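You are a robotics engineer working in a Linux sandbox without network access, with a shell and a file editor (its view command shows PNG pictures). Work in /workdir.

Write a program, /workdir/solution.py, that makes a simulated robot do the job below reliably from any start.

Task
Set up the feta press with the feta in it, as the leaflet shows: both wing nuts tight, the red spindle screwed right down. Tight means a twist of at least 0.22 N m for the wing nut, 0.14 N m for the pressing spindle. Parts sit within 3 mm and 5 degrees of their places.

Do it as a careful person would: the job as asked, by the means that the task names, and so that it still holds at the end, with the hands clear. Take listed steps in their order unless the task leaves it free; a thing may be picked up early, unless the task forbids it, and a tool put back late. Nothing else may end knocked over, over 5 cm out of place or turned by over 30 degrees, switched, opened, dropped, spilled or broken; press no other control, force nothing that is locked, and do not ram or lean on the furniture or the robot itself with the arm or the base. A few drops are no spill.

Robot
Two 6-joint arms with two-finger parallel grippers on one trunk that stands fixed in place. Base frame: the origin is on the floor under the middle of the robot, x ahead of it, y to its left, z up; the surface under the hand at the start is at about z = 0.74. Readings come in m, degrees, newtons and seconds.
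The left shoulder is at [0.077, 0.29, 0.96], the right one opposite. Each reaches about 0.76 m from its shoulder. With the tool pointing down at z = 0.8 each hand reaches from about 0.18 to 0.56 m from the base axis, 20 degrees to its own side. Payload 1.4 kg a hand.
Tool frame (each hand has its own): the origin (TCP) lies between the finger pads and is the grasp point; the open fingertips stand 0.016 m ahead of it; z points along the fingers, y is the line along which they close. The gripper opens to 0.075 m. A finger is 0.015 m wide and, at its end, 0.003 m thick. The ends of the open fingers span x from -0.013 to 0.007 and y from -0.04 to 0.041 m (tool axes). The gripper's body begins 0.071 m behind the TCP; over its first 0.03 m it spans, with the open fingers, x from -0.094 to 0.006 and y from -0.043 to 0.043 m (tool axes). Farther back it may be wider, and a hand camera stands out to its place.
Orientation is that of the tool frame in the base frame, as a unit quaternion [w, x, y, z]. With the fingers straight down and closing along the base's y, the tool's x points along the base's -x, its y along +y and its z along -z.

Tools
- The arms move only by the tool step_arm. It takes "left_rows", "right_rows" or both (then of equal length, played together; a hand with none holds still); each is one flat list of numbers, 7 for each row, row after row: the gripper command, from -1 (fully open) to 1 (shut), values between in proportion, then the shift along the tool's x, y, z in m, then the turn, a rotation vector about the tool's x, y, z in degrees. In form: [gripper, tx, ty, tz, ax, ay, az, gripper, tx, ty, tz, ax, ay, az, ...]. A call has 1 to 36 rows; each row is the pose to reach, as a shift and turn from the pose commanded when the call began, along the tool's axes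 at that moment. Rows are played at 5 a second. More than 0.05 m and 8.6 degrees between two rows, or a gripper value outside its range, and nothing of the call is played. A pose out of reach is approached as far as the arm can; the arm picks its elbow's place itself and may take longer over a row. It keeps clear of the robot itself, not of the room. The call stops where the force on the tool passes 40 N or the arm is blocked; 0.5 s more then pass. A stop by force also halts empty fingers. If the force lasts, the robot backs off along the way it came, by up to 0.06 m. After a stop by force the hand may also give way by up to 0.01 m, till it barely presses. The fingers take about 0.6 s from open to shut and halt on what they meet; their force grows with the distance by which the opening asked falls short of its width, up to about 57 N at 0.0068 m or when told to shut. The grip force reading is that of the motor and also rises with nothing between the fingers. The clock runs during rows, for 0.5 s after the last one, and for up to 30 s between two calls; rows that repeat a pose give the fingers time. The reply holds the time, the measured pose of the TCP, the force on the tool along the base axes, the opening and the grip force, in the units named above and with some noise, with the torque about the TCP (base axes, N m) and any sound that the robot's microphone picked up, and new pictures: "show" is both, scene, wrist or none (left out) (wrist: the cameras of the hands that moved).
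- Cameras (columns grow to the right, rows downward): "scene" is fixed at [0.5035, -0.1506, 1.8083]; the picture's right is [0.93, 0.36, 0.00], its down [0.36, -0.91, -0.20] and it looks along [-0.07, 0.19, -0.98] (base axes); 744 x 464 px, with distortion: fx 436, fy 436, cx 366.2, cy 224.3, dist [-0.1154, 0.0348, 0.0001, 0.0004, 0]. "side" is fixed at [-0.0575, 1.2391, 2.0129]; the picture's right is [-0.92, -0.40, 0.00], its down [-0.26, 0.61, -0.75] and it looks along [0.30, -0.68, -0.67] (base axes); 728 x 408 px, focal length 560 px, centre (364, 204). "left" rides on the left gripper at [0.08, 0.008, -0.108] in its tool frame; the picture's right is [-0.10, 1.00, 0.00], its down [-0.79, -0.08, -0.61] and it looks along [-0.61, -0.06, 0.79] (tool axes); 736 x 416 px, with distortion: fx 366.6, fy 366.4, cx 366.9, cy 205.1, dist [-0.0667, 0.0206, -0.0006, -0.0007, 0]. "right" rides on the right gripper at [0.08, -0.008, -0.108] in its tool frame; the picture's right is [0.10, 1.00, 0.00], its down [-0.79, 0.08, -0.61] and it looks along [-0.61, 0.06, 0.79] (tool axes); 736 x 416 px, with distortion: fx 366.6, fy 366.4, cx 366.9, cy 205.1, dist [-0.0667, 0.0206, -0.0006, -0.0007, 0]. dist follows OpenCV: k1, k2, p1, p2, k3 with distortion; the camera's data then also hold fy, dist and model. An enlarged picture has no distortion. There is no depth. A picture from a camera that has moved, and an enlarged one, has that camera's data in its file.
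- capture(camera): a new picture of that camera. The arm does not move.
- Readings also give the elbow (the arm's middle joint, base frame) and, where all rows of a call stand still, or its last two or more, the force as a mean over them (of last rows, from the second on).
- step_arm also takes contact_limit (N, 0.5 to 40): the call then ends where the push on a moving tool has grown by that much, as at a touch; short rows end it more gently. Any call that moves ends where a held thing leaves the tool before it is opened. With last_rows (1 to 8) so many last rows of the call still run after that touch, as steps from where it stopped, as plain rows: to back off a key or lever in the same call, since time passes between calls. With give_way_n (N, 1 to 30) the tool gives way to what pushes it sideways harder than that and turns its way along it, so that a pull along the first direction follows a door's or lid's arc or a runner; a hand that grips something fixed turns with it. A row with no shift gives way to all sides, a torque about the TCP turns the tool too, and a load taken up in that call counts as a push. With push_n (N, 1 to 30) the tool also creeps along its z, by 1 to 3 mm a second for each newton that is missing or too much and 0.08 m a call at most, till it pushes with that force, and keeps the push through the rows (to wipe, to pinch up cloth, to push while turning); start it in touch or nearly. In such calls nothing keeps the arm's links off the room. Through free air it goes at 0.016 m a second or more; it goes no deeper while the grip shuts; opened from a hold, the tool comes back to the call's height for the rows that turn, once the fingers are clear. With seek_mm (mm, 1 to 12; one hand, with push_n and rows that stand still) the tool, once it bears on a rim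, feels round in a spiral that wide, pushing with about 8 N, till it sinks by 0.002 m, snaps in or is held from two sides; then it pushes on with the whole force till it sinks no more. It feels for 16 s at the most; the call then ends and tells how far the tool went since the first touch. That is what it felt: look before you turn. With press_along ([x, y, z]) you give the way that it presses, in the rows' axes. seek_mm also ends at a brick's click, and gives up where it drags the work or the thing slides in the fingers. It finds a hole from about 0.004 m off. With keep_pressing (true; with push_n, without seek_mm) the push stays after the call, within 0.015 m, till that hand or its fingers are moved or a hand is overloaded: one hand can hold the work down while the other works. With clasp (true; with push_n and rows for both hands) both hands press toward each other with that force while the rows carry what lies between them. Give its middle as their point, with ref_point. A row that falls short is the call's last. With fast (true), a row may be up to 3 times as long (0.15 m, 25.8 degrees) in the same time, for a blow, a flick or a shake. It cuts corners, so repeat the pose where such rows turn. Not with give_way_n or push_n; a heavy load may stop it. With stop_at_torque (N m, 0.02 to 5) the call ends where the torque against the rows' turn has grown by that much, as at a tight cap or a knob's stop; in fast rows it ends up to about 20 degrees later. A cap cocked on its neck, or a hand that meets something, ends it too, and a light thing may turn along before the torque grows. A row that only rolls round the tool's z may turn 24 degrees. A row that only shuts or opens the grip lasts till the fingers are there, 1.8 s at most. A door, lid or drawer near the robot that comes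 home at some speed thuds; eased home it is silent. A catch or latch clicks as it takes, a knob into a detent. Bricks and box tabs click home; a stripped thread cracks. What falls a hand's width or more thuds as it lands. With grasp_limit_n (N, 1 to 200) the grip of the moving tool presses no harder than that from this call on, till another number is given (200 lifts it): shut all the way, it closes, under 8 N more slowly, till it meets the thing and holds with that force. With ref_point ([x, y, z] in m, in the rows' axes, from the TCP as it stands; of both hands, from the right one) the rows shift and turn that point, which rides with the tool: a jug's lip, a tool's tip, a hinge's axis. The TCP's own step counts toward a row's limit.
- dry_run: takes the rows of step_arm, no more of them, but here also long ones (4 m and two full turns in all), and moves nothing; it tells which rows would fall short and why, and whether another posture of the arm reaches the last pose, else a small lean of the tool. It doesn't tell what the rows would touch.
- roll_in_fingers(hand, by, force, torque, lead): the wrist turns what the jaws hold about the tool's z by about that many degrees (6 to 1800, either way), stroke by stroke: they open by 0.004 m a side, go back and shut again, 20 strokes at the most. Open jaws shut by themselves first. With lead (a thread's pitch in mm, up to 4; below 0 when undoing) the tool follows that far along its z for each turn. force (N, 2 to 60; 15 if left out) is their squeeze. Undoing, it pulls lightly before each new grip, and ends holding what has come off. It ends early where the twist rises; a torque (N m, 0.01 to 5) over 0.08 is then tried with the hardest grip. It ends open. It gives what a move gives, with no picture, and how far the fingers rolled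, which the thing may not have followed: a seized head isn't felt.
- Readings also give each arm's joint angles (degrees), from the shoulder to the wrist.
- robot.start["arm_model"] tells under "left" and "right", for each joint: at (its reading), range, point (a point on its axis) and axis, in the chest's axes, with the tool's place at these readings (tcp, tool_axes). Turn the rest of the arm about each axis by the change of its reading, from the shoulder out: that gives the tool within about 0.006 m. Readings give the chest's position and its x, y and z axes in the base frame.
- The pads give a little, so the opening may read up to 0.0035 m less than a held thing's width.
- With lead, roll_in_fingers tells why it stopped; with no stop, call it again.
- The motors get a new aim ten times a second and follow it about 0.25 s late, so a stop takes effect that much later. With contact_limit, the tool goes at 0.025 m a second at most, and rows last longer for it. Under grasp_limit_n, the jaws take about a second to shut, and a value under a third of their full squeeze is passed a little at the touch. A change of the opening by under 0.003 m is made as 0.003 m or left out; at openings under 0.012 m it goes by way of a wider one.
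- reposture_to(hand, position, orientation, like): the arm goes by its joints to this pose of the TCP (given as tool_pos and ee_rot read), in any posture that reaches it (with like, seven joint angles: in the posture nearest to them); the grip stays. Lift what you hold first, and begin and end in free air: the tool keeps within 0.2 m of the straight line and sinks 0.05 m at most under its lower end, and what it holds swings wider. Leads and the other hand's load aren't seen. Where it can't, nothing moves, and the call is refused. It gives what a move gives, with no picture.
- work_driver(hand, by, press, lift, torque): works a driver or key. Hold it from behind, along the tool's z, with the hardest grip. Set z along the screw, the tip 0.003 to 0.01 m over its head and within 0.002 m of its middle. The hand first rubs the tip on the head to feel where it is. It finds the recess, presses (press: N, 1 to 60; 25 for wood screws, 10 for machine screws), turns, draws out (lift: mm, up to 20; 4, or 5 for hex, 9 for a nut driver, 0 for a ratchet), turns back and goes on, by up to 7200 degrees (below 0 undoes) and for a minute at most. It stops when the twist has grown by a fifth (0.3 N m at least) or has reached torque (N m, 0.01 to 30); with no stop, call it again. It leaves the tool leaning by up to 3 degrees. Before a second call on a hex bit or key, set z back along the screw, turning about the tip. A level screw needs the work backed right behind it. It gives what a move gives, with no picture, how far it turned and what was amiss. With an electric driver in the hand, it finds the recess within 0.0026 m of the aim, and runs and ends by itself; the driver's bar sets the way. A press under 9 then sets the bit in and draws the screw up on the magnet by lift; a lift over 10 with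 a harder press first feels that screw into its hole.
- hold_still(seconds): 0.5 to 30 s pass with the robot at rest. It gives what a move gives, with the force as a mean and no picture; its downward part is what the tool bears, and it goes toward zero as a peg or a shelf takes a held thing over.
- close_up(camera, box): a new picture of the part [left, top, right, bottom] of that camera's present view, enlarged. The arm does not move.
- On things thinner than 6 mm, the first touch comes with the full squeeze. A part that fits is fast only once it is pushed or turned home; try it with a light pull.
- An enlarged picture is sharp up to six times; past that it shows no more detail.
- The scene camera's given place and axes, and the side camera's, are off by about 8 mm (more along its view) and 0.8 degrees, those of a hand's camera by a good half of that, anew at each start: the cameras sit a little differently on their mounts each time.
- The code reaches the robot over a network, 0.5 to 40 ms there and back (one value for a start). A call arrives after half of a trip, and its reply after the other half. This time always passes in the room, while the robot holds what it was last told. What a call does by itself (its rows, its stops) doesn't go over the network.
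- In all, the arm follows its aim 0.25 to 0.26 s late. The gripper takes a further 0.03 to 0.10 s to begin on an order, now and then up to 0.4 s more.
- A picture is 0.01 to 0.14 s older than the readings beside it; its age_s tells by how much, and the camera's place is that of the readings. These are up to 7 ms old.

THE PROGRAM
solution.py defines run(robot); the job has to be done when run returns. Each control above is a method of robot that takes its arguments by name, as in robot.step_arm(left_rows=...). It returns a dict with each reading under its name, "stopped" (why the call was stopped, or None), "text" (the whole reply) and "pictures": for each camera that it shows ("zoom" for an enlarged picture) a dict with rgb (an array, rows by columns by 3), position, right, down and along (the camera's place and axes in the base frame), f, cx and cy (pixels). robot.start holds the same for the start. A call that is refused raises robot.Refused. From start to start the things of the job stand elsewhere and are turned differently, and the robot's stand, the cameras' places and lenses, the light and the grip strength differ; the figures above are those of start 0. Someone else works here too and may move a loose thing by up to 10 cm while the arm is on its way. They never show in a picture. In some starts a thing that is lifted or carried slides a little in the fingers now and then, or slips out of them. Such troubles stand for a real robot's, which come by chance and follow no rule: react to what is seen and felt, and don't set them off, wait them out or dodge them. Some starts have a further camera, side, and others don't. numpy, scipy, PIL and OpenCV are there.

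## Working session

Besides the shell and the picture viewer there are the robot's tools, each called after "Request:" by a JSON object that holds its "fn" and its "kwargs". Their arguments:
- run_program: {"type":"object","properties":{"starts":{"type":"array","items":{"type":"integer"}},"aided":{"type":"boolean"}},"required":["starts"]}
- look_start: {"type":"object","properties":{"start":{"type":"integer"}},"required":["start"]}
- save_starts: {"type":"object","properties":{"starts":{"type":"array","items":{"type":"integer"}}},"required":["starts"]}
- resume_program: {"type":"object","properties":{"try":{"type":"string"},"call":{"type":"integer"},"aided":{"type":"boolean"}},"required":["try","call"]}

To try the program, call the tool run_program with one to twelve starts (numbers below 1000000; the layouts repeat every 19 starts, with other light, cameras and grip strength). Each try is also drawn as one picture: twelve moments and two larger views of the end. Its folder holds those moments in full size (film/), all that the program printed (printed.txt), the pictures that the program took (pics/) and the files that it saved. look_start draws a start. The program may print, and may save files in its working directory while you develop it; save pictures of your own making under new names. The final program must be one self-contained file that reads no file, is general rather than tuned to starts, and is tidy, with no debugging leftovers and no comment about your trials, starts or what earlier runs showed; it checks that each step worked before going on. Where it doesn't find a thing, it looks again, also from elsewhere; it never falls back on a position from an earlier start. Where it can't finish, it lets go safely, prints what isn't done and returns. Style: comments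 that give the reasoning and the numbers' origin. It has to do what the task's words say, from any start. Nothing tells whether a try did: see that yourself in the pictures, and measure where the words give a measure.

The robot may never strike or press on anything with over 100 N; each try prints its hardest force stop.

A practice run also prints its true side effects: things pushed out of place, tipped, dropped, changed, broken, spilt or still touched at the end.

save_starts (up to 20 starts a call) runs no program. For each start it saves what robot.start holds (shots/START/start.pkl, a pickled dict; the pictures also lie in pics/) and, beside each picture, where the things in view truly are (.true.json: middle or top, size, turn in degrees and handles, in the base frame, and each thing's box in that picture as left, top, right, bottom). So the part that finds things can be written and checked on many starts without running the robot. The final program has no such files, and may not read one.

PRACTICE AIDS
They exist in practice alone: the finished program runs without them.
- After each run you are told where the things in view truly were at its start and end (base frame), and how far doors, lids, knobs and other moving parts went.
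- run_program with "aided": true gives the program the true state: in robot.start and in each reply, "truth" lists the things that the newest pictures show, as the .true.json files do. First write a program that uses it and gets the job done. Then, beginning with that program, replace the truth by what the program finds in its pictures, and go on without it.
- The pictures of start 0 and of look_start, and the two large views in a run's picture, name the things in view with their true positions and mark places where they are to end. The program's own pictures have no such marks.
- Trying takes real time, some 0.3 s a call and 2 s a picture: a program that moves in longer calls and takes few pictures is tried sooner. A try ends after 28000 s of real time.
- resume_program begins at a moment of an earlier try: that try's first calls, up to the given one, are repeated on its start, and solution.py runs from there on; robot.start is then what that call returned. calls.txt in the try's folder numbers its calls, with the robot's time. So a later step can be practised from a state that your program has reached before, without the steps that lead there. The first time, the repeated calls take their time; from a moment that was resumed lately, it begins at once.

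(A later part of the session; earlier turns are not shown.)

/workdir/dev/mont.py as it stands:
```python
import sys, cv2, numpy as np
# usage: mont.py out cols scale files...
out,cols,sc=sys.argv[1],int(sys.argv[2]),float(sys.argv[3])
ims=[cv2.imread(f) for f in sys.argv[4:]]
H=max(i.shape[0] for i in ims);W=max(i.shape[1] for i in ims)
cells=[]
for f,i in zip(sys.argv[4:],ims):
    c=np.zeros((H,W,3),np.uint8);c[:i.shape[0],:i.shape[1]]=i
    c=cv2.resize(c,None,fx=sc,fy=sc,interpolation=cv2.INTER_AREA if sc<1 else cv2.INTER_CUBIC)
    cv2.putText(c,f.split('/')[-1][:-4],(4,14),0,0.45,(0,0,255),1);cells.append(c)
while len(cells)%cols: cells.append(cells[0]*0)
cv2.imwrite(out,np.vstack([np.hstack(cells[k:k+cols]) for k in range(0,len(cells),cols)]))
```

Request:
{"fn": "run_program", "kwargs": {"starts": [111,112,114,115,117,120,123,124,125,127], "aided": true}}

```text
start 111: the program ran to its end; ended at 1530 s after 938 calls; force stops 0; side effects: none; picture: runs/040_start111/film.png
truly, at the start (base frame, m): press base middle [0.54, 0.135, 0.807], turned 180.0 degrees; drip tray middle [0.654, 0.421, 0.761], turned -4.0 degrees; drain plate middle [0.478, 0.367, 0.766], turned -89.0 degrees; cheese mould middle [0.348, 0.47, 0.779], turned 170.0 degrees; feta block middle [0.559, -0.09, 0.772], turned -101.0 degrees; pressing plate middle [0.428, -0.033, 0.767], turned 149.0 degrees; cross bar middle [0.633, -0.155, 0.769], turned -101.0 degrees; spacer tube middle [0.435, 0.496, 0.795], turned -89.0 degrees; spacer tube middle [0.535, 0.498, 0.795], turned -89.0 degrees; wing nut middle [0.448, -0.2, 0.76], turned 35.0 degrees; wing nut middle [0.394, -0.18, 0.763], turned -101.0 degrees; pressing spindle middle [0.511, -0.232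, 0.773], turned -110.0 degrees; green prep board middle [0.515, -0.132, 0.757], turned -101.0 degrees; white prep board middle [0.487, 0.402, 0.753], turned -89.0 degrees
truly, at the end (base frame, m): press base middle [0.385, 0.159, 0.807], turned 177.0 degrees; drip tray middle [0.385, 0.159, 0.773], turned -3.0 degrees; drain plate middle [0.383, 0.159, 0.782], turned 177.0 degrees; cheese mould middle [0.384, 0.159, 0.801], turned 178.0 degrees; feta block middle [0.383, 0.16, 0.794], turned 178.0 degrees; pressing plate middle [0.383, 0.158, 0.829], turned 177.0 degrees; cross bar middle [0.385, 0.159, 0.857], turned 177.0 degrees; spacer tube middle [0.297, 0.164, 0.807], turned -36.0 degrees; spacer tube middle [0.473, 0.154, 0.807], turned 65.0 degrees; wing nut middle [0.472, 0.155, 0.875], turned -117.0 degrees; wing nut middle [0.297, 0.163, 0.875], turned 4.0 degrees; pressing spindle middle [0.385, 0.159, 0.876], turned 118.0 degrees
DONE real 2750 cpu 252 rss 242 ['302:tube has slipped', '452:nut lies otherwise than planned']

start 112: the program ran to its end; ended at 1409 s after 687 calls; force stops 0; side effects: none; picture: runs/040_start112/film.png
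truly, at the start (base frame, m): press base middle [0.45, 0.025, 0.807], turned -94.0 degrees; drip tray middle [0.559, 0.322, 0.761], turned -76.0 degrees; drain plate middle [0.395, 0.268, 0.766], turned 89.0 degrees; cheese mould middle [0.256, 0.385, 0.779], turned -123.0 degrees; feta block middle [0.268, -0.234, 0.772], turned 82.0 degrees; pressing plate middle [0.409, -0.195, 0.767], turned 20.0 degrees; cross bar middle [0.547, -0.243, 0.769], turned -87.0 degrees; spacer tube middle [0.349, 0.377, 0.795], turned -91.0 degrees; spacer tube middle [0.449, 0.376, 0.795], turned -91.0 degrees; wing nut middle [0.385, -0.346, 0.76], turned 51.0 degrees; wing nut middle [0.354, -0.293, 0.76], turned 31.0 degrees; pressing spindle middle [0.471, -0.317, 0.783], turned -87.0 degrees; green prep board middle [0.427, -0.25, 0.757], turned -87.0 degrees; white prep board middle [0.398, 0.282, 0.753], turned -91.0 degrees; feta press leaflet middle [0.715, 0.001, 0.873], turned -89.0 degrees
truly, at the end (base frame, m): press base middle [0.45, 0.025, 0.807], turned -94.0 degrees; drip tray middle [0.449, 0.025, 0.773], turned -95.0 degrees; drain plate middle [0.449, 0.025, 0.782], turned -94.0 degrees; cheese mould middle [0.449, 0.025, 0.801], turned 85.0 degrees; feta block middle [0.447, 0.023, 0.794], turned 86.0 degrees; pressing plate middle [0.449, 0.025, 0.829], turned 86.0 degrees; cross bar middle [0.45, 0.024, 0.857], turned -94.0 degrees; spacer tube middle [0.456, 0.113, 0.807], turned -65.0 degrees; spacer tube middle [0.443, -0.063, 0.807], turned -98.0 degrees; wing nut middle [0.384, -0.348, 0.76], turned 51.0 degrees; wing nut middle [0.481, -0.068, 0.777], turned -96.0 degrees; pressing spindle middle [0.471, -0.317, 0.783], turned -87.0 degrees
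GAVE UP ('nut', 1) the nut isn't where it was
real 2471 cpu 593 rss 300 ['75:fingers met something on their way to drai', "155:feta can't be brought to its place from wh", "170:feta can't be brought to its place from wh", "185:feta can't be brought to its place from wh", "202:feta can't be brought to its place from wh", "218:feta can't be brought to its place from wh", '273:plate lies otherwise than planned', '449:nut lies otherwise than planned', '466:nut has slipped', "490:nut can't be brought to its place from whe", "507:nut can't be brought to its place from whe", "522:nut isn't where it was", "538:nut can't be brought to its place from whe", "555:nut can't be brought to its place from whe", "571:nut can't be brought to its place from whe", "587:nut can't be brought to its place from whe", "604:nut can't be brought to its place from whe", "620:nut can't be brought to its place from whe", "636:nut can't be brought to its place from whe", "653:nut can't be brought to its place from whe", "669:nut can't be brought to its place from whe"]

start 114: the program ran to its end; ended at 1519 s after 940 calls; force stops 0; side effects: none; picture: runs/040_start114/film.png
truly, at the start (base frame, m): press base middle [0.544, 0.073, 0.807], turned 174.0 degrees; drip tray middle [0.62, 0.324, 0.761], turned -80.0 degrees; drain plate middle [0.5, 0.304, 0.766], turned -80.0 degrees; cheese mould middle [0.36, 0.324, 0.779], turned 87.0 degrees; feta block middle [0.544, -0.147, 0.772], turned -89.0 degrees; pressing plate middle [0.381, -0.139, 0.767], turned 13.0 degrees; cross bar middle [0.63, -0.196, 0.769], turned -89.0 degrees; spacer tube middle [0.439, 0.425, 0.795], turned -80.0 degrees; spacer tube middle [0.538, 0.442, 0.795], turned -80.0 degrees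; wing nut middle [0.472, -0.279, 0.76], turned 38.0 degrees; wing nut middle [0.408, -0.292, 0.76], turned 7.0 degrees; pressing spindle middle [0.571, -0.251, 0.783], turned -123.0 degrees; green prep board middle [0.51, -0.197, 0.757], turned -89.0 degrees; white prep board middle [0.504, 0.34, 0.753], turned -80.0 degrees
truly, at the end (base frame, m): press base middle [0.401, 0.125, 0.807], turned 172.0 degrees; drip tray middle [0.402, 0.125, 0.773], turned -8.0 degrees; drain plate middle [0.401, 0.125, 0.782], turned -8.0 degrees; cheese mould middle [0.401, 0.125, 0.801], turned 172.0 degrees; feta block middle [0.399, 0.125, 0.794], turned 172.0 degrees; pressing plate middle [0.401, 0.125, 0.829], turned 172.0 degrees; cross bar middle [0.401, 0.124, 0.857], turned 172.0 degrees; spacer tube middle [0.489, 0.112, 0.807], turned -115.0 degrees; spacer tube middle [0.314, 0.137, 0.807], turned 63.0 degrees; wing nut middle [0.314, 0.137, 0.875], turned 103.0 degrees; wing nut middle [0.488, 0.112, 0.875], turned 102.0 degrees; pressing spindle middle [0.401, 0.124, 0.876], turned -96.0 degrees
DONE real 2858 cpu 264 rss 277 ['405:nut lies otherwise than planned', '616:nut lies otherwise than planned']

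start 115: the program ran to its end; ended at 2081 s after 1361 calls; force stops 0; side effects: none; picture: runs/040_start115/film.png
truly, at the start (base frame, m): press base middle [0.513, 0.056, 0.807], turned -3.0 degrees; drip tray middle [0.626, 0.288, 0.761], turned -73.0 degrees; drain plate middle [0.486, 0.323, 0.766], turned -90.0 degrees; cheese mould middle [0.358, 0.337, 0.779], turned 115.0 degrees; feta block middle [0.57, -0.147, 0.772], turned -92.0 degrees; pressing plate middle [0.445, -0.123, 0.767], turned 102.0 degrees; cross bar middle [0.654, -0.2, 0.769], turned -92.0 degrees; spacer tube middle [0.446, 0.453, 0.795], turned -90.0 degrees; spacer tube middle [0.546, 0.453, 0.795], turned -90.0 degrees; wing nut middle [0.487, -0.293, 0.76], turned 158.0 degrees; wing nut middle [0.393, -0.272, 0.76], turned -96.0 degrees; pressing spindle middle [0.572, -0.267, 0.783], turned -92.0 degrees; white prep board middle [0.496, 0.358, 0.753], turned -90.0 degrees; green prep board middle [0.534, -0.196, 0.757], turned -92.0 degrees
truly, at the end (base frame, m): press base middle [0.419, 0.075, 0.807], turned 45.0 degrees; drip tray middle [0.42, 0.075, 0.773], turned -135.0 degrees; drain plate middle [0.419, 0.075, 0.782], turned -135.0 degrees; cheese mould middle [0.419, 0.075, 0.801], turned 45.0 degrees; feta block middle [0.419, 0.076, 0.794], turned -135.0 degrees; pressing plate middle [0.42, 0.075, 0.829], turned 45.0 degrees; cross bar middle [0.419, 0.075, 0.857], turned -135.0 degrees; spacer tube middle [0.357, 0.013, 0.807], turned -128.0 degrees; spacer tube middle [0.482, 0.138, 0.807], turned -175.0 degrees; wing nut middle [0.481, 0.138, 0.875], turned 103.0 degrees; wing nut middle [0.357, 0.013, 0.875], turned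 -85.0 degrees; pressing spindle middle [0.419, 0.075, 0.876], turned -15.0 degrees
DONE real 3988 cpu 354 rss 316 ["122:tray doesn't go down into its place", "198:tray doesn't go down into its place", '435:tube sits 3.9 mm aside, -0.1 mm high and 2', '521:bar lies otherwise than planned', '575:nut lies otherwise than planned', '835:nut lies otherwise than planned', '850:nut has slipped', '867:nut lies otherwise than planned', "1191:spindle doesn't find its thread"]

start 117: the program ran to its end; ended at 1363 s after 875 calls; force stops 1, the hardest at 50 N; side effects: none; picture: runs/040_start117/film.png
truly, at the start (base frame, m): press base middle [0.449, 0.161, 0.807], turned 47.0 degrees; drip tray middle [0.581, 0.439, 0.761], turned -87.0 degrees; drain plate middle [0.459, 0.434, 0.766], turned -87.0 degrees; cheese mould middle [0.338, 0.4, 0.779], turned 49.0 degrees; feta block middle [0.45, -0.046, 0.772], turned -165.0 degrees; pressing plate middle [0.298, -0.089, 0.767], turned -105.0 degrees; cross bar middle [0.565, -0.126, 0.769], turned -84.0 degrees; spacer tube middle [0.413, 0.562, 0.795], turned -87.0 degrees; spacer tube middle [0.513, 0.566, 0.795], turned -87.0 degrees; wing nut middle [0.42, -0.195, 0.76], turned -154.0 degrees; wing nut middle [0.328, -0.179, 0.76], turned 18.0 degrees; pressing spindle middle [0.492, -0.204, 0.783], turned -84.0 degrees; white prep board middle [0.467, 0.469, 0.753], turned -87.0 degrees; green prep board middle [0.445, -0.139, 0.757], turned -84.0 degrees; red lead middle [0.606, -0.36, 0.743]; blue lead middle [0.606, -0.51, 0.743]
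truly, at the end (base frame, m): press base middle [0.453, 0.157, 0.807], turned 43.0 degrees; drip tray middle [0.453, 0.157, 0.773], turned -137.0 degrees; drain plate middle [0.453, 0.157, 0.782], turned 43.0 degrees; cheese mould middle [0.454, 0.156, 0.801], turned 43.0 degrees; feta block middle [0.453, 0.157, 0.794], turned -137.0 degrees; pressing plate middle [0.454, 0.155, 0.829], turned -137.0 degrees; cross bar middle [0.453, 0.158, 0.857], turned -137.0 degrees; spacer tube middle [0.389, 0.097, 0.807], turned -41.0 degrees; spacer tube middle [0.517, 0.217, 0.807], turned -39.0 degrees; wing nut middle [0.518, 0.217, 0.875], turned 18.0 degrees; wing nut middle [0.389, 0.097, 0.875], turned -164.0 degrees; pressing spindle middle [0.453, 0.158, 0.876], turned 16.0 degrees; white prep board middle [0.467, 0.469, 0.753], turned -87.0 degrees
DONE real 2525 cpu 192 rss 305 ['65:drain has slipped', '239:tube has slipped', '381:nut lies otherwise than planned', '565:arm was stopped on its way', '583:nut lies otherwise than planned']

start 120: the program ran to its end; ended at 1489 s after 938 calls; force stops 0; side effects: none; picture: runs/040_start120/film.png
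truly, at the start (base frame, m): press base middle [0.555, 0.138, 0.807], turned -179.0 degrees; drip tray middle [0.643, 0.363, 0.761], turned -90.0 degrees; drain plate middle [0.515, 0.304, 0.766], turned -96.0 degrees; cheese mould middle [0.378, 0.426, 0.779], turned 104.0 degrees; feta block middle [0.538, -0.104, 0.772], turned -89.0 degrees; pressing plate middle [0.399, -0.047, 0.767], turned -65.0 degrees; cross bar middle [0.624, -0.153, 0.769], turned -89.0 degrees; spacer tube middle [0.482, 0.493, 0.795], turned -90.0 degrees; spacer tube middle [0.582, 0.493, 0.795], turned -90.0 degrees; wing nut middle [0.452, -0.169, 0.76], turned 138.0 degrees; wing nut middle [0.435, -0.249, 0.76], turned -88.0 degrees; pressing spindle middle [0.545, -0.224, 0.783], turned -89.0 degrees; white prep board middle [0.531, 0.398, 0.753], turned -90.0 degrees; green prep board middle [0.504, -0.155, 0.757], turned -89.0 degrees; red lead middle [0.656, -0.41, 0.743]; blue lead middle [0.656, -0.56, 0.743]
truly, at the end (base frame, m): press base middle [0.388, 0.151, 0.807], turned 173.0 degrees; drip tray middle [0.388, 0.151, 0.773], turned 173.0 degrees; drain plate middle [0.387, 0.151, 0.782], turned 173.0 degrees; cheese mould middle [0.386, 0.151, 0.801], turned -7.0 degrees; feta block middle [0.386, 0.152, 0.794], turned -8.0 degrees; pressing plate middle [0.386, 0.152, 0.829], turned 172.0 degrees; cross bar middle [0.389, 0.151, 0.857], turned -7.0 degrees; spacer tube middle [0.476, 0.14, 0.807], turned -66.0 degrees; spacer tube middle [0.301, 0.162, 0.807], turned -66.0 degrees; wing nut middle [0.476, 0.14, 0.875], turned -2.0 degrees; wing nut middle [0.301, 0.161, 0.875], turned 42.0 degrees; pressing spindle middle [0.389, 0.151, 0.876], turned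 -18.0 degrees
DONE real 2761 cpu 237 rss 291 ['86:tray lies otherwise than planned', '401:nut lies otherwise than planned', '634:nut lies otherwise than planned']

start 123: the program ran to its end; ended at 1468 s after 943 calls; force stops 0; side effects: none; picture: runs/040_start123/film.png
truly, at the start (base frame, m): press base middle [0.536, 0.152, 0.807], turned 9.0 degrees; drip tray middle [0.657, 0.479, 0.761], turned 125.0 degrees; drain plate middle [0.494, 0.395, 0.766], turned -90.0 degrees; cheese mould middle [0.372, 0.355, 0.779], turned -22.0 degrees; feta block middle [0.459, -0.05, 0.772], turned -134.0 degrees; pressing plate middle [0.374, -0.216, 0.767], turned 79.0 degrees; cross bar middle [0.619, -0.104, 0.769], turned -90.0 degrees; spacer tube middle [0.454, 0.525, 0.795], turned -90.0 degrees; spacer tube middle [0.554, 0.524, 0.795], turned -90.0 degrees; wing nut middle [0.459, -0.173, 0.763], turned -90.0 degrees; wing nut middle [0.36, -0.108, 0.76], turned 148.0 degrees; pressing spindle middle [0.533, -0.207, 0.773], turned -113.0 degrees; white prep board middle [0.504, 0.43, 0.753], turned -90.0 degrees; green prep board middle [0.499, -0.103, 0.757], turned -90.0 degrees; red lead middle [0.656, -0.36, 0.743]; blue lead middle [0.656, -0.51, 0.743]
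truly, at the end (base frame, m): press base middle [0.393, 0.179, 0.807], turned -5.0 degrees; drip tray middle [0.393, 0.18, 0.773], turned 175.0 degrees; drain plate middle [0.392, 0.18, 0.782], turned 175.0 degrees; cheese mould middle [0.393, 0.179, 0.801], turned -5.0 degrees; feta block middle [0.392, 0.179, 0.794], turned -5.0 degrees; pressing plate middle [0.393, 0.18, 0.829], turned 175.0 degrees; cross bar middle [0.393, 0.18, 0.857], turned 175.0 degrees; spacer tube middle [0.306, 0.186, 0.807], turned -125.0 degrees; spacer tube middle [0.481, 0.172, 0.807], turned 114.0 degrees; wing nut middle [0.305, 0.186, 0.875], turned -17.0 degrees; wing nut middle [0.481, 0.172, 0.875], turned 60.0 degrees; pressing spindle middle [0.393, 0.18, 0.876], turned 148.0 degrees
DONE real 2757 cpu 249 rss 298 ['71:tray has slipped', '247:plate has slipped', '356:tube has slipped', '493:nut lies otherwise than planned']

start 124: the program ran to its end; ended at 777 s after 428 calls; force stops 0; side effects: none; picture: runs/040_start124/film.png
truly, at the start (base frame, m): press base middle [0.499, 0.029, 0.807], turned -7.0 degrees; drip tray middle [0.566, 0.244, 0.761], turned -100.0 degrees; drain plate middle [0.445, 0.265, 0.766], turned -100.0 degrees; cheese mould middle [0.319, 0.203, 0.779], turned -84.0 degrees; feta block middle [0.495, -0.195, 0.772], turned -81.0 degrees; pressing plate middle [0.37, -0.187, 0.767], turned -50.0 degrees; cross bar middle [0.587, -0.231, 0.769], turned -81.0 degrees; spacer tube middle [0.428, 0.399, 0.795], turned -100.0 degrees; spacer tube middle [0.526, 0.383, 0.795], turned -100.0 degrees; wing nut middle [0.422, -0.353, 0.76], turned 121.0 degrees; wing nut middle [0.397, -0.305, 0.76], turned 14.0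 degrees; pressing spindle middle [0.49, -0.314, 0.773], turned 7.0 degrees; green prep board middle [0.468, -0.25, 0.757], turned -81.0 degrees; white prep board middle [0.461, 0.298, 0.753], turned -100.0 degrees; red lead middle [0.606, -0.51, 0.743]
truly, at the end (base frame, m): press base middle [0.355, 0.029, 0.807], turned -39.0 degrees; drip tray middle [0.355, 0.03, 0.773], turned 141.0 degrees; drain plate middle [0.356, 0.032, 0.782], turned -39.0 degrees; cheese mould middle [0.357, 0.032, 0.801], turned 141.0 degrees; feta block middle [0.493, -0.201, 0.772], turned -80.0 degrees; pressing plate middle [0.37, -0.187, 0.767], turned -50.0 degrees; cross bar middle [0.587, -0.231, 0.769], turned -81.0 degrees; spacer tube middle [0.428, 0.399, 0.795], turned -100.0 degrees; spacer tube middle [0.526, 0.383, 0.795], turned -100.0 degrees; wing nut middle [0.421, -0.351, 0.76], turned 122.0 degrees; wing nut middle [0.399, -0.305, 0.76], turned 14.0 degrees; pressing spindle middle [0.49, -0.314, 0.773], turned 7.0 degrees
GAVE UP ('feta', 0) the fingers missed the feta
real 1382 cpu 256 rss 254 ["276:feta can't be brought to its place from wh", '284:feta lies otherwise than planned', "287:feta can't be brought to its place from wh", "294:feta can't be brought to its place from wh", "301:feta can't be brought to its place from wh", "308:feta can't be brought to its place from wh", "315:feta can't be brought to its place from wh", '331:fingers missed feta', '348:fingers missed feta', '361:fingers missed feta', '375:fingers missed feta', '388:fingers missed feta', '401:fingers missed feta', '412:fingers missed feta']

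start 125: the program ran to its end; ended at 1361 s after 839 calls; force stops 0; side effects: none; picture: runs/040_start125/film.png
truly, at the start (base frame, m): press base middle [0.439, 0.016, 0.807], turned -1.0 degrees; drip tray middle [0.588, 0.275, 0.761], turned -86.0 degrees; drain plate middle [0.466, 0.267, 0.766], turned -86.0 degrees; cheese mould middle [0.351, 0.296, 0.779], turned 65.0 degrees; feta block middle [0.501, -0.201, 0.772], turned -135.0 degrees; pressing plate middle [0.381, -0.162, 0.767], turned 120.0 degrees; cross bar middle [0.571, -0.278, 0.769], turned -102.0 degrees; spacer tube middle [0.417, 0.394, 0.795], turned -86.0 degrees; spacer tube middle [0.517, 0.401, 0.795], turned -86.0 degrees; wing nut middle [0.373, -0.313, 0.76], turned 52.0 degrees; wing nut middle [0.332, -0.3, 0.763], turned -102.0 degrees; pressing spindle middle [0.429, -0.328, 0.773], turned 144.0 degrees; green prep board middle [0.454, -0.254, 0.757], turned -102.0 degrees; white prep board middle [0.474, 0.302, 0.753], turned -86.0 degrees
truly, at the end (base frame, m): press base middle [0.368, 0.056, 0.807], turned 24.0 degrees; drip tray middle [0.367, 0.057, 0.773], turned 25.0 degrees; drain plate middle [0.367, 0.057, 0.782], turned 25.0 degrees; cheese mould middle [0.367, 0.056, 0.801], turned 24.0 degrees; feta block middle [0.367, 0.056, 0.794], turned -156.0 degrees; pressing plate middle [0.367, 0.057, 0.829], turned 24.0 degrees; cross bar middle [0.367, 0.056, 0.857], turned -155.0 degrees; spacer tube middle [0.447, 0.093, 0.807], turned -29.0 degrees; spacer tube middle [0.287, 0.02, 0.807], turned -149.0 degrees; wing nut middle [0.448, 0.092, 0.875], turned 180.0 degrees; wing nut middle [0.287, 0.02, 0.875], turned -47.0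 degrees; pressing spindle middle [0.367, 0.056, 0.876], turned -153.0 degrees
DONE real 2578 cpu 205 rss 304 ['351:nut lies otherwise than planned']

start 127: the program ran to its end; ended at 1472 s after 948 calls; force stops 0; side effects: none; picture: runs/040_start127/film.png
truly, at the start (base frame, m): press base middle [0.452, 0.199, 0.807], turned -170.0 degrees; drip tray middle [0.593, 0.486, 0.761], turned 91.0 degrees; drain plate middle [0.439, 0.385, 0.766], turned 91.0 degrees; cheese mould middle [0.316, 0.53, 0.779], turned 74.0 degrees; feta block middle [0.492, -0.005, 0.772], turned -90.0 degrees; pressing plate middle [0.297, 0.041, 0.767], turned -73.0 degrees; cross bar middle [0.577, -0.055, 0.769], turned -90.0 degrees; spacer tube middle [0.428, 0.606, 0.795], turned -96.0 degrees; spacer tube middle [0.527, 0.596, 0.795], turned -96.0 degrees; wing nut middle [0.425, -0.052, 0.76], turned -115.0 degrees; wing nut middle [0.325, -0.046, 0.76], turned -43.0 degrees; pressing spindle middle [0.446, -0.154, 0.773], turned -93.0 degrees; green prep board middle [0.457, -0.055, 0.757], turned -90.0 degrees; white prep board middle [0.468, 0.507, 0.753], turned -96.0 degrees
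truly, at the end (base frame, m): press base middle [0.391, 0.196, 0.807], turned -176.0 degrees; drip tray middle [0.391, 0.196, 0.773], turned 4.0 degrees; drain plate middle [0.39, 0.195, 0.782], turned -176.0 degrees; cheese mould middle [0.39, 0.196, 0.801], turned 4.0 degrees; feta block middle [0.389, 0.195, 0.794], turned 4.0 degrees; pressing plate middle [0.389, 0.196, 0.829], turned -177.0 degrees; cross bar middle [0.391, 0.196, 0.857], turned 4.0 degrees; spacer tube middle [0.479, 0.202, 0.807], turned -154.0 degrees; spacer tube middle [0.303, 0.189, 0.807], turned -88.0 degrees; wing nut middle [0.303, 0.19, 0.875], turned -128.0 degrees; wing nut middle [0.479, 0.202, 0.875], turned -82.0 degrees; pressing spindle middle [0.391, 0.196, 0.876], turned 127.0 degrees
DONE real 2701 cpu 223 rss 242 ['63:fingers missed tray', '128:drain has slipped', '313:tube has slipped', '457:nut lies otherwise than planned', '643:nut lies otherwise than planned']
```

```bash
cd /workdir; cat dev/lg; dev/lg 040_start124 262 335 190 | cut -c1-190 | grep -v "steer miss\|route rows" | head -120
```

```text
#!/bin/bash
# lg run from to  : compact view of a log by call number
grep -v "joints allow a turn about the tool's z of: \[[-0-9., ]*\]$" /workdir/runs/$1/log.txt | awk -v a=${2:-0} -v b=${3:-99999} '($1+0>=a && $1+0<=b) || $1 !~ /^[0-9]+$/' | sed -e 's/  */ /g' -e 's/\[ /[/g' -e 's/ \]/]/g' -e 's/ sd \[.*//' | cut -c1-${4:-210}
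 262 398.4 step l 4 p [350.1 32. 855.7] q [-44 40 79 58 0 -3] w65.5 g28 F [0.5, -0.5, 0.0] M [-0.03, 0.0, 0.01] 
 263 399.4 step l 2 p [351.1 31.7 853.4] q [-43 41 78 58 0 -3] w65.5 g28 F [-1.0, 0.9, 0.1] M [-0.02, -0.02, 0.03] 
 264 400.3 step l 2 p [351.9 30.8 854.3] q [-44 41 78 58 0 -3] w65.5 g28 F [-1.7, 0.4, 0.5] M [-0.04, 0.01, 0.0] 
 265 401.2 step l 2 p [351.5 30.9 854.1] q [-44 41 78 58 0 -3] w65.5 g28 F [-1.7, 1.1, -0.4] M [-0.03, 0.03, -0.03] 
 266 401.2 see drain left f366 True [0.84 0.96 n261] [0.84 0.96 n261] d [-0.2 -1.3 0.2 -0.1 -0. -0.1]
 266 401.2 see mould left f366 True [0.78 0.87 n394] [0.77 0.87 n394] d [-0.1 0. 0. -0. 0.1 -0.]
 266 401.2 aim [0.3 1.3 27.9 0.1 0.3 0.1] stray 1.4 infingers [-0.1 0.1 -0. -0.3 0. -0.]
 267 402.7 step l 2 p [351. 29.9 854.5] q [-44 40 78 58 0 -3] w65.5 g28 F [-0.8, 0.6, -0.8] M [0.0, -0.02, -0.04] 
 268 402.7 see drain left f366 True [0.84 0.97 n262] [0.84 0.97 n262] d [-0. -0.2 0.1 -0. -0. -0.1]
 268 402.7 see mould left f366 True [0.79 0.91 n394] [0.79 0.91 n394] d [0. -0. -0. -0. -0. -0.]
 268 402.7 aim [0.1 0.1 28.3 0.2 -0.1 -0.2] stray 0.3 infingers [-0.1 0.1 -0. -0.3 0. -0.]
 269 405.1 step l 2 {'contact_limit': 4} p [350.9 29.5 828.8] q [-44 42 81 53 0 -3] w65.5 g28 F [0.1, 0.5, 0.3] M [0.0, -0.02, -0.01] 
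 270 405.1 see drain left f366 True [0.82 0.58 n269] [0.71 0.53 n244] d [0.1 -0.6 -0. -0.1 -0.1 0.]
 270 405.1 see base left f366 True [0.80 0.19 n90] d [-0.4 0.1 0.4 0.1 0.1 -0.1]
 270 405.1 see mould left f366 True [0.79 0.72 n364] [0.79 0.72 n364] d [-0. 0.1 0. 0.1 0. 0.]
 270 405.1 aim [0.2 -0.1 2.3 0.1 -0.2 -0.] stray 0.3 infingers [-0.1 0.1 -0. -0.3 0.1 -0.1]
 270 405.1 >> release left 
 271 406.7 step l 1 p [350.9 29.5 828.2] q [-44 42 81 53 0 -3] w72.4 g0 F [0.34, -0.01, 0.08] M [0.0, 0.0, -0.01] 
 272 407.6 step l 2 p [350. 30. 865.1] q [-44 40 77 60 0 -3] w72.4 g0 F [0.9, -0.6, -1.0] M [-0.03, 0.0, 0.03] 
 273 407.6 see base left f366 True [0.81 0.48 n173] [0.82 0.48 n173] d [-0.4 -0.5 0.6 -0.1 0.1 0.]
 273 407.6 see mould left f366 True [0.76 0.81 n335] [0.76 0.81 n335] d [0.2 0.1 0.4 0. 0. -0.]
 273 407.6 EST dra[0.4, -0.6, 27.9, 0.1] mou[-0.1, -0.2, 34.3, -0.0] tra[0.1, -0.3, 25.0, -0.4]
 273 407.6 TRU tra[-0.6, 0.8, 33.0]+0 dra[-0.6, 0.8, 42.0]+0 mou[0.8, 0.6, 61.0]+0
 273 407.6 CHECKPOINT feta after call 273
 273 407.6 >> stack feta 
 274 419.4 step l 6 p [395.8 50.9 859.9] q [-38 30 92 39 -1 8] w72.4 g0 F [0.64, -0.21, 0.08] M [0.04, 0.01, 0.03] 
 275 419.4 see green board left f366 True [0.78 0.88 n124] d [0.7 -1.3 -0.1 -0. -0. 0.2]
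 275 419.4 see feta left f366 True [0.35 0.22 n52] [0.76 0.35 n57] d [-20.3 13.4 -4. 3.9 7.4 -30.7]
 276 419.4 see feta left f658 True [0.71 0.35 n51] d [-0.6 0.2 0.9 0.3 0.9 -0.2]
 276 419.4 !! stack the feta can't be brought to its place from where it seems to be
 276 419.4 TROUBLE the feta can't be brought to its place from where it seems to be
 276 419.4 >> recover 
 276 419.4 >> find_again feta 
 276 419.4 >> find_on_press feta
 277 432.8 step l 16 p [298.2 18.9 949.3] q [-45 25 81 70 0 -59] w72.4 g0 F [0.55, -0.09, -0.06] M [0.0, 0.01, -0.01] 
 278 432.8 see mould left f366 True [0.79 0.90 n425] [0.79 0.90 n425] d [0.3 0.4 0.5 -0.1 0. 0.1]
 278 432.8 see base left f366 True [0.73 0.71 n449] d [-0.2 -0.2 -0. -0.1 0.1 0.1]
 278 432.8 see plate left f366 True [0.77 0.88 n285] d [-0.5 -1.2 0.4 -0.1 0. -0.1]
 278 432.8 see feta left f366 False [0.62 0.00 n50] [0.45 0.42 n76] d [-0. -0. 0. 0. 0. 0.]
 279 432.8 see feta left f795 False [0.55 0.00 n50] [0.36 0.37 n72] d [-0. -0. 0. 0. 0. 0.]
 279 432.8 see feta out of sight
 280 439.5 step l 20 p [367.5 81.6 952.2] q [-43 26 78 72 0 63] w72.4 g0 F [0.3, -0.08, -0.35] M [-0.01, 0.01, 0.02] 
 281 439.5 see mould left f366 True [0.81 0.92 n376] [0.81 0.92 n376] d [0.6 -1.2 0.5 -0.2 -0. 0.1]
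 281 439.5 see base left f366 True [0.70 0.77 n346] d [0.1 0.2 -0.1 -0.1 0. -0.1]
 281 439.5 see plate left f366 True [0.71 0.78 n268] d [0.2 -0. -0. 0. -0. 0.]
 281 439.5 see feta left f366 True [0.62 0.01 n51] [0.85 0.05 n75] d [0.3 2.9 26.3 -1.5 2.6 -0.6]
 282 439.5 see feta left f872 True [0.81 0.01 n59] d [0.1 0.4 0.4 0.4 -0.1 -0.2]
 282 439.5 >> stack feta 
 282 439.5 leg feta left grasp [0. 0. 44.] z [0.0, 0.0, -1.0] y [-0.0, -1.0, -0.0] direct cpu 5.1
 282 439.5 >> take left feta 
 283 448.2 step l 12 p [356.3 36.7 921.9] q [-42 39 65 73 -2 0] w72.4 g0 F [0.31, -0.14, 0.05] M [-0.02, 0.04, -0.05] 
 284 448.2 see base left f366 True [0.81 0.55 n294] [0.81 0.54 n295] d [-0.4 -1. 0.1 -0.1 -0. 0.2]
 284 448.2 see mould left f366 True [0.82 0.90 n150] d [0.1 -0.1 0.3 0.1 0.1 -0.]
 284 448.2 see green board left f366 True [0.80 0.90 n111] d [0.2 -0.1 0. -0. -0. 0.1]
 284 448.2 see feta left f366 True [0.77 0.01 n89] [0.78 0.01 n90] d [-2.5 -1.5 -0.7 1. -2.2 0.7]
 284 448.2 !! take the feta lies otherwise than planned
 284 448.2 !! stack the feta lies otherwise than planned
 284 448.2 TROUBLE the feta lies otherwise than planned
 284 448.2 >> recover 
 284 448.2 >> stack feta 
 285 459.6 step l 4 p [331.4 51.8 926.] q [-44 31 76 69 0 1] w72.4 g0 F [0.95, -0.73, 0.06] M [0.02, 0.0, -0.02] 
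 286 459.6 see feta left f366 True [0.79 0.01 n89] [0.79 0.01 n89] d [0.2 0.6 -0.6 -0.3 -1.6 0.4]
 287 459.6 see feta left f654 True [0.77 0.00 n89] d [0. 0.1 0.1 -0.1 -0.5 -0.]
 287 459.6 !! stack the feta can't be brought to its place from where it seems to be
 287 459.6 TROUBLE the feta can't be brought to its place from where it seems to be
 287 459.6 >> recover 
 287 459.6 >> find_again feta 
 287 459.6 >> find_on_press feta
 288 472.2 step l 12 p [300.2 21.9 949.3] q [-45 25 80 71 0 -58] w72.4 g0 F [0.15, -0.25, -0.27] M [0.0, 0.03, 0.0] 
 289 472.2 see base left f366 True [0.74 0.72 n430] [0.74 0.72 n430] d [0.1 -0.1 0.1 -0. 0. -0.2]
 289 472.2 see mould left f366 True [0.79 0.98 n327] d [-0.1 0.1 0.2 -0. -0. -0.]
 289 472.2 see feta left f366 False [0.48 0.00 n49] [0.60 0.36 n39] d [-0. -0. 0. -0. 0. 0.]
 290 472.2 see feta left f786 False [0.55 0.00 n50] [0.34 0.37 n59] d [-0. -0. 0. -0. 0. 0.]
 290 472.2 see feta left f366 True [0.82 0.00 n58] [0.49 0.42 n113] d [-0.8 -1.7 -0.2 1.8 1. -0.1]
 291 472.2 see feta left f749 True [0.79 0.00 n58] d [-0.2 -0.2 0. -0.4 0.5 0.1]
 291 472.2 >> stack feta 
 292 486.5 step l 12 p [329.7 51.8 929.2] q [-44 30 77 68 0 1] w72.4 g0 F [-1.14, 1.33, -0.64] M [0.0, 0.01, 0.01] 
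 293 486.5 see tray left f366 True [0.69 0.75 n235] d [1.1 0.6 -2.1 0.2 -0.4 0.4]
 293 486.5 see feta left f366 True [0.78 0.00 n90] [0.78 0.02 n90] d [-0.2 0.2 0.4 -1. -0.9 -0.1]
 294 486.5 see feta left f663 True [0.75 0.00 n89] d [-0.1 0. 0.1 -0.2 -0.2 0.]
 294 486.5 !! stack the feta can't be brought to its place from where it seems to be
 294 486.5 TROUBLE the feta can't be brought to its place from where it seems to be
 294 486.5 >> recover 
 294 486.5 >> find_again feta 
 294 486.5 >> find_on_press feta
 295 500.2 step l 12 p [299.9 20.7 948.4] q [-45 25 80 71 0 -59] w72.4 g0 F [0.37, -0.76, 0.13] M [-0.01, 0.0, -0.02] 
 296 500.2 see base left f366 True [0.75 0.69 n427] [0.75 0.70 n427] d [-0.5 -0.6 0.2 -0.1 0.1 -0.]
 296 500.2 see mould left f366 True [0.79 1.00 n330] d [-0.1 0.1 0.3 -0. -0. 0.]
 296 500.2 see plate left f366 True [0.76 0.87 n285] d [0.2 -0.7 0.3 -0.1 0. 0.]
 296 500.2 see feta left f366 False [0.55 0.00 n51] [0.59 0.12 n51] d [-0. -0. 0. -0. 0. 0.]
 297 500.2 see feta left f787 False [0.52 0.00 n50] [0.50 0.46 n78] d [-0. -0. 0. -0. 0. 0.]
 297 500.2 see feta left f366 True [0.82 0.00 n58] [0.54 0.43 n77] d [-0.2 -0.4 0.1 1.1 1.2 -0.1]
 298 500.2 see feta left f747 True [0.80 0.00 n58] d [0.1 -0.1 -0.2 -0.2 0.3 0.1]
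 298 500.2 >> stack feta 
 299 515.2 step l 12 p [329.6 53.3 928.2] q [-44 30 78 68 0 1] w72.4 g0 F [-0.72, 0.6, 0.01] M [0.02, -0.01, 0.0] 
 300 515.2 see base left f366 True [0.77 0.47 n377] d [0.1 -0.7 0.2 -0.1 -0.2 0.]
 300 515.2 see feta left f366 True [0.79 0.00 n88] [0.76 0.00 n120] d [0.2 1.7 -0.3 -1.2 -1.5 0.2]
 301 515.2 see feta left f659 True [0.76 0.00 n89] d [0. 0.1 0.1 0.1 -0.3 -0.1]
 301 515.2 !! stack the feta can't be brought to its place from where it seems to be
 301 515.2 TROUBLE the feta can't be brought to its place from where it seems to be
 301 515.2 >> recover 
 301 515.2 >> find_again feta 
 301 515.2 >> find_on_press feta
 302 530.8 step l 12 p [299.6 20.3 949.6] q [-45 25 80 70 0 -59] w72.4 g0 F [0.28, -0.18, -0.25] M [-0.01, -0.01, 0.03] 
 303 530.8 see base left f366 True [0.73 0.72 n443] [0.73 0.72 n444] d [-0.1 -1. -0.2 -0.1 0.1 -0.2]
 303 530.8 see mould left f366 True [0.80 0.97 n346] d [-0. 0.1 0.1 0. -0. -0.]
 303 530.8 see feta left f366 False [0.54 0.00 n51] [0.53 0.65 n49] d [-0. -0. 0. 0. -0. -0.]
 304 530.8 see feta left f792 False [0.46 0.00 n50] [0.46 0.28 n49] d [-0. -0. 0. 0. -0. -0.]
 304 530.8 see feta left f366 True [0.82 0.00 n58] [0.55 0.43 n111] d [-0.1 -1.5 0.3 1.8 1.2 -0.1]
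 305 530.8 see feta left f750 True [0.79 0.00 n58] d [-0.1 -0.1 -0. -0.1 0.4 0.1]
 305 530.8 >> stack feta 
 306 546.2 step l 12 p [330.2 51.9 928.3] q [-44 30 77 68 0 1] w72.4 g0 F [0.27, -0.5, 0.03] M [0.03, 0.0, 0.03] 
 307 546.2 see base left f366 True [0.76 0.58 n353] d [0.5 -0.2 -0. -0.1 -0.2 0.1]
 307 546.2 see feta left f366 True [0.78 0.01 n89] [0.78 0.01 n99] d [0.4 1.1 -0.6 -1.2 -1. -0.1]
 308 546.2 see feta left f659 True [0.76 0.00 n88] d [-0. 0.1 0.2 -0.3 -0.5 0.]
 308 546.2 !! stack the feta can't be brought to its place from where it seems to be
 308 546.2 TROUBLE the feta can't be brought to its place from where it seems to be
 308 546.2 >> recover 
 308 546.2 >> find_again feta 
 308 546.2 >> find_on_press feta
```

```bash
cd /workdir; grep -h "FOUND" runs/040_start124/log.txt runs/040_start112/log.txt | cut -c1-700; grep "see feta" runs/040_start124/log.txt | head -8 | cut -c1-170; ls runs/040_start124/ov | grep feta | head; dev/lg 040_start112 150 160 170 | grep -v "steer miss\|route rows" | head -20; grep "see feta" runs/040_start112/log.txt | head -5 | cut -c1-170; ls runs/040_start124/pics | head -30; python3 dev/mont.py /tmp/m.png 2 1 runs/040_start124/ov/0275_feta.jpg runs/040_start124/ov/0281_feta.jpg $(ls runs/040_start112/ov/*feta.jpg | head -3)
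```

```text
  12    8.8 FOUND base[496, 31, 807] leaflet[801, 10, 873] green board[464, -249, 746] white board[459, 299, 746] bar[590, -236, 756] drain[444, 267, 766] mould[317, 205, 780] plate[366, -185, 767] tube[426, 402, 795] tube[525, 385, 795] spindle[486, -312, 773] tray[565, 245, 761] nut[419, -351, 760] nut[393, -303, 760] cradle[591, -236, 749] peg[426, 402, 759] peg[525, 385, 759]
  12    8.6 FOUND base[448, 26, 807] leaflet[896, -18, 873] green board[422, -248, 746] white board[398, 284, 746] bar[542, -243, 768] drain[395, 270, 766] mould[256, 390, 777] plate[404, -193, 767] tube[350, 380, 795] tube[450, 378, 795] spindle[465, -317, 783] tray[559, 322, 760] feta[691, 61, 760] nut[348, -291, 760] nut[379, -344, 760] cradle[542, -243, 760] peg[350, 380, 759] peg[450, 378, 759] holder[465, -317, 763]
  26   69.9    see feta left f366 True [0.65 0.84 n71] [0.64 0.91 n53] d [-0.3  0.3  0.1  0.  -0.  -0.2] sd [0.4 0.4 0.5 0.2 0.2 0.4]
 152  252.7     see feta left f366 False [0.28 0.77 n59] d [-0.  0.  0. -0.  0.  0.] sd [1.  1.2 0.8 0.2 0.2 0.5]
 275  419.4    see feta left f366 True [0.35 0.22 n52] [0.76 0.35 n57] d [-20.3  13.4  -4.    3.9   7.4 -30.7] sd [1.3 1.4 2.  0.6 1.  0.5]
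 276  419.4    see feta left f658 True [0.71 0.35 n51] d [-0.6  0.2  0.9  0.3  0.9 -0.2] sd [1.  1.1 1.6 0.4 0.7 0.4]
 278  432.8      see feta left f366 False [0.62 0.00 n50] [0.45 0.42 n76] d [-0. -0.  0.  0.  0.  0.] sd [1.  1.  1.1 2.  2.  2. ]
 279  432.8      see feta left f795 False [0.55 0.00 n50] [0.36 0.37 n72] d [-0. -0.  0.  0.  0.  0.] sd [1.  1.  1.1 2.  2.  2. ]
 279  432.8      see feta out of sight
 281  439.5      see feta left f366 True [0.62 0.01 n51] [0.85 0.05 n75] d [ 0.3  2.9 26.3 -1.5  2.6 -0.6] sd [0.8 0.9 0.9 1.6 2.  0.7]
0026_feta.jpg
0152_feta.jpg
0275_feta.jpg
0278_feta.jpg
0279_feta.jpg
0281_feta.jpg
0284_feta.jpg
0286_feta.jpg
0289_feta.jpg
0290_feta.jpg
 150 229.5 step l 1 p [448.2 25.6 823.8] q [-35 53 63 59 -13 60] w72.5 g0 F [0.11, -0.25, 0.4] M [0.0, 0.0, 0.0] 
 151 230.4 step l 2 p [449.5 37.5 860.] q [-34 50 60 65 -13 61] w72.5 g0 F [0.1, -0.4, 0.1] M [0.02, -0.05, -0.01] 
 152 230.4 see base left f366 True [0.82 1.00 n189] [0.82 1.00 n189] d [0.1 -0.4 0.8 -0.2 -0. -0.1]
 152 230.4 see plate left f366 True [0.72 0.81 n274] d [-0.2 -0.5 0.2 -0.1 -0. 0.]
 152 230.4 see mould left f366 True [0.82 0.96 n353] [0.82 0.96 n353] d [0.3 -0.7 0.5 0.3 -0.1 -0.1]
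 152 230.4 EST dra[0.2, 0.1, 27.9, -0.1] mou[-0.7, -0.4, 34.4, -0.1] tra[0.8, 0.7, 25.0, -0.6]
 152 230.4 TRU tra[0.1, -1.0, 33.0]-1 dra[0.0, 0.0, 42.0]+0 mou[1.0, 0.1, 61.0]+0
 152 230.4 CHECKPOINT feta after call 152
 152 230.4 >> stack feta 
 153 249.3 step l 19 p [611.2 105.9 827.2] q [-18 52 74 11 -8 9] w72.5 g0 F [-0.5, 0.2, 0.3] M [0.03, 0.02, -0.01] 
 154 249.3 see feta left f366 True [0.48 0.94 n123] [0.57 0.95 n123] d [-0.7 -3. -7.7 5.6 4. -1.4]
 155 249.3 see feta left f1017 False [0.38 0.91 n124] d [-0. 0. 0. 0. 0. -0.]
 155 249.3 !! stack the feta can't be brought to its place from where it seems to be
 155 249.3 TROUBLE the feta can't be brought to its place from where it seems to be
 155 249.3 >> recover 
 155 249.3 >> find_again feta 
 155 249.3 >> take_stock feta
 156 270.5 step l 36 p [98.1 568. 997.5] q [81 5 95 79 -1 1] w72.5 g0 F [0.0, -0.4, -0.3] M [0.0, -0.04, 0.02] 
 157 271.5 step l 2 p [97.3 566.5 1001.3] q [81 5 94 80 0 1] w72.5 g0 F [0.0, -0.7, -0.6] M [0.01, 0.02, 0.02] 
  12    8.6    see feta scene f1701 True [0.61 0.89 n123] [0.70 0.89 n122] d [-0.5  0.3 -0.1  2.3  0.9  0. ] sd [0.3 0.5 2.1 1.6 0.6 0.3]
  16   44.0    see feta left f366 False [0.41 0.93 n123] d [-0. -0.  0.  0.  0.  0.] sd [0.5 1.  2.3 1.6 0.6 0.3]
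  19   55.8    see feta right f366 True [0.51 0.88 n111] d [-0.1 -0.7  6.9 -1.3  0.3  0.2] sd [0.5 0.4 0.4 0.4 0.5 0.3]
  21   59.5    see feta right f366 True [0.49 0.93 n126] d [-0.4 -2.9 -1.4  0.2  0.3 -0.6] sd [0.5 0.3 0.4 0.4 0.5 0.3]
 122  199.6     see feta left f366 False [0.42 0.92 n59] d [-0.  0.  0.  0. -0. -0.] sd [1.  1.3 1.1 0.4 0.5 0.4]
000_left.json
000_left.png
000_right.json
000_right.png
000_scene.json
000_scene.png
000_side.json
000_side.png
004_scene.json
004_scene.png
005_zoom.json
005_zoom.png
006_zoom.json
006_zoom.png
007_zoom.json
007_zoom.png
008_zoom.json
008_zoom.png
009_zoom.json
009_zoom.png
010_zoom.json
010_zoom.png
011_zoom.json
011_zoom.png
012_zoom.json
012_zoom.png
013_zoom.json
013_zoom.png
016_left.json
016_left.png
```

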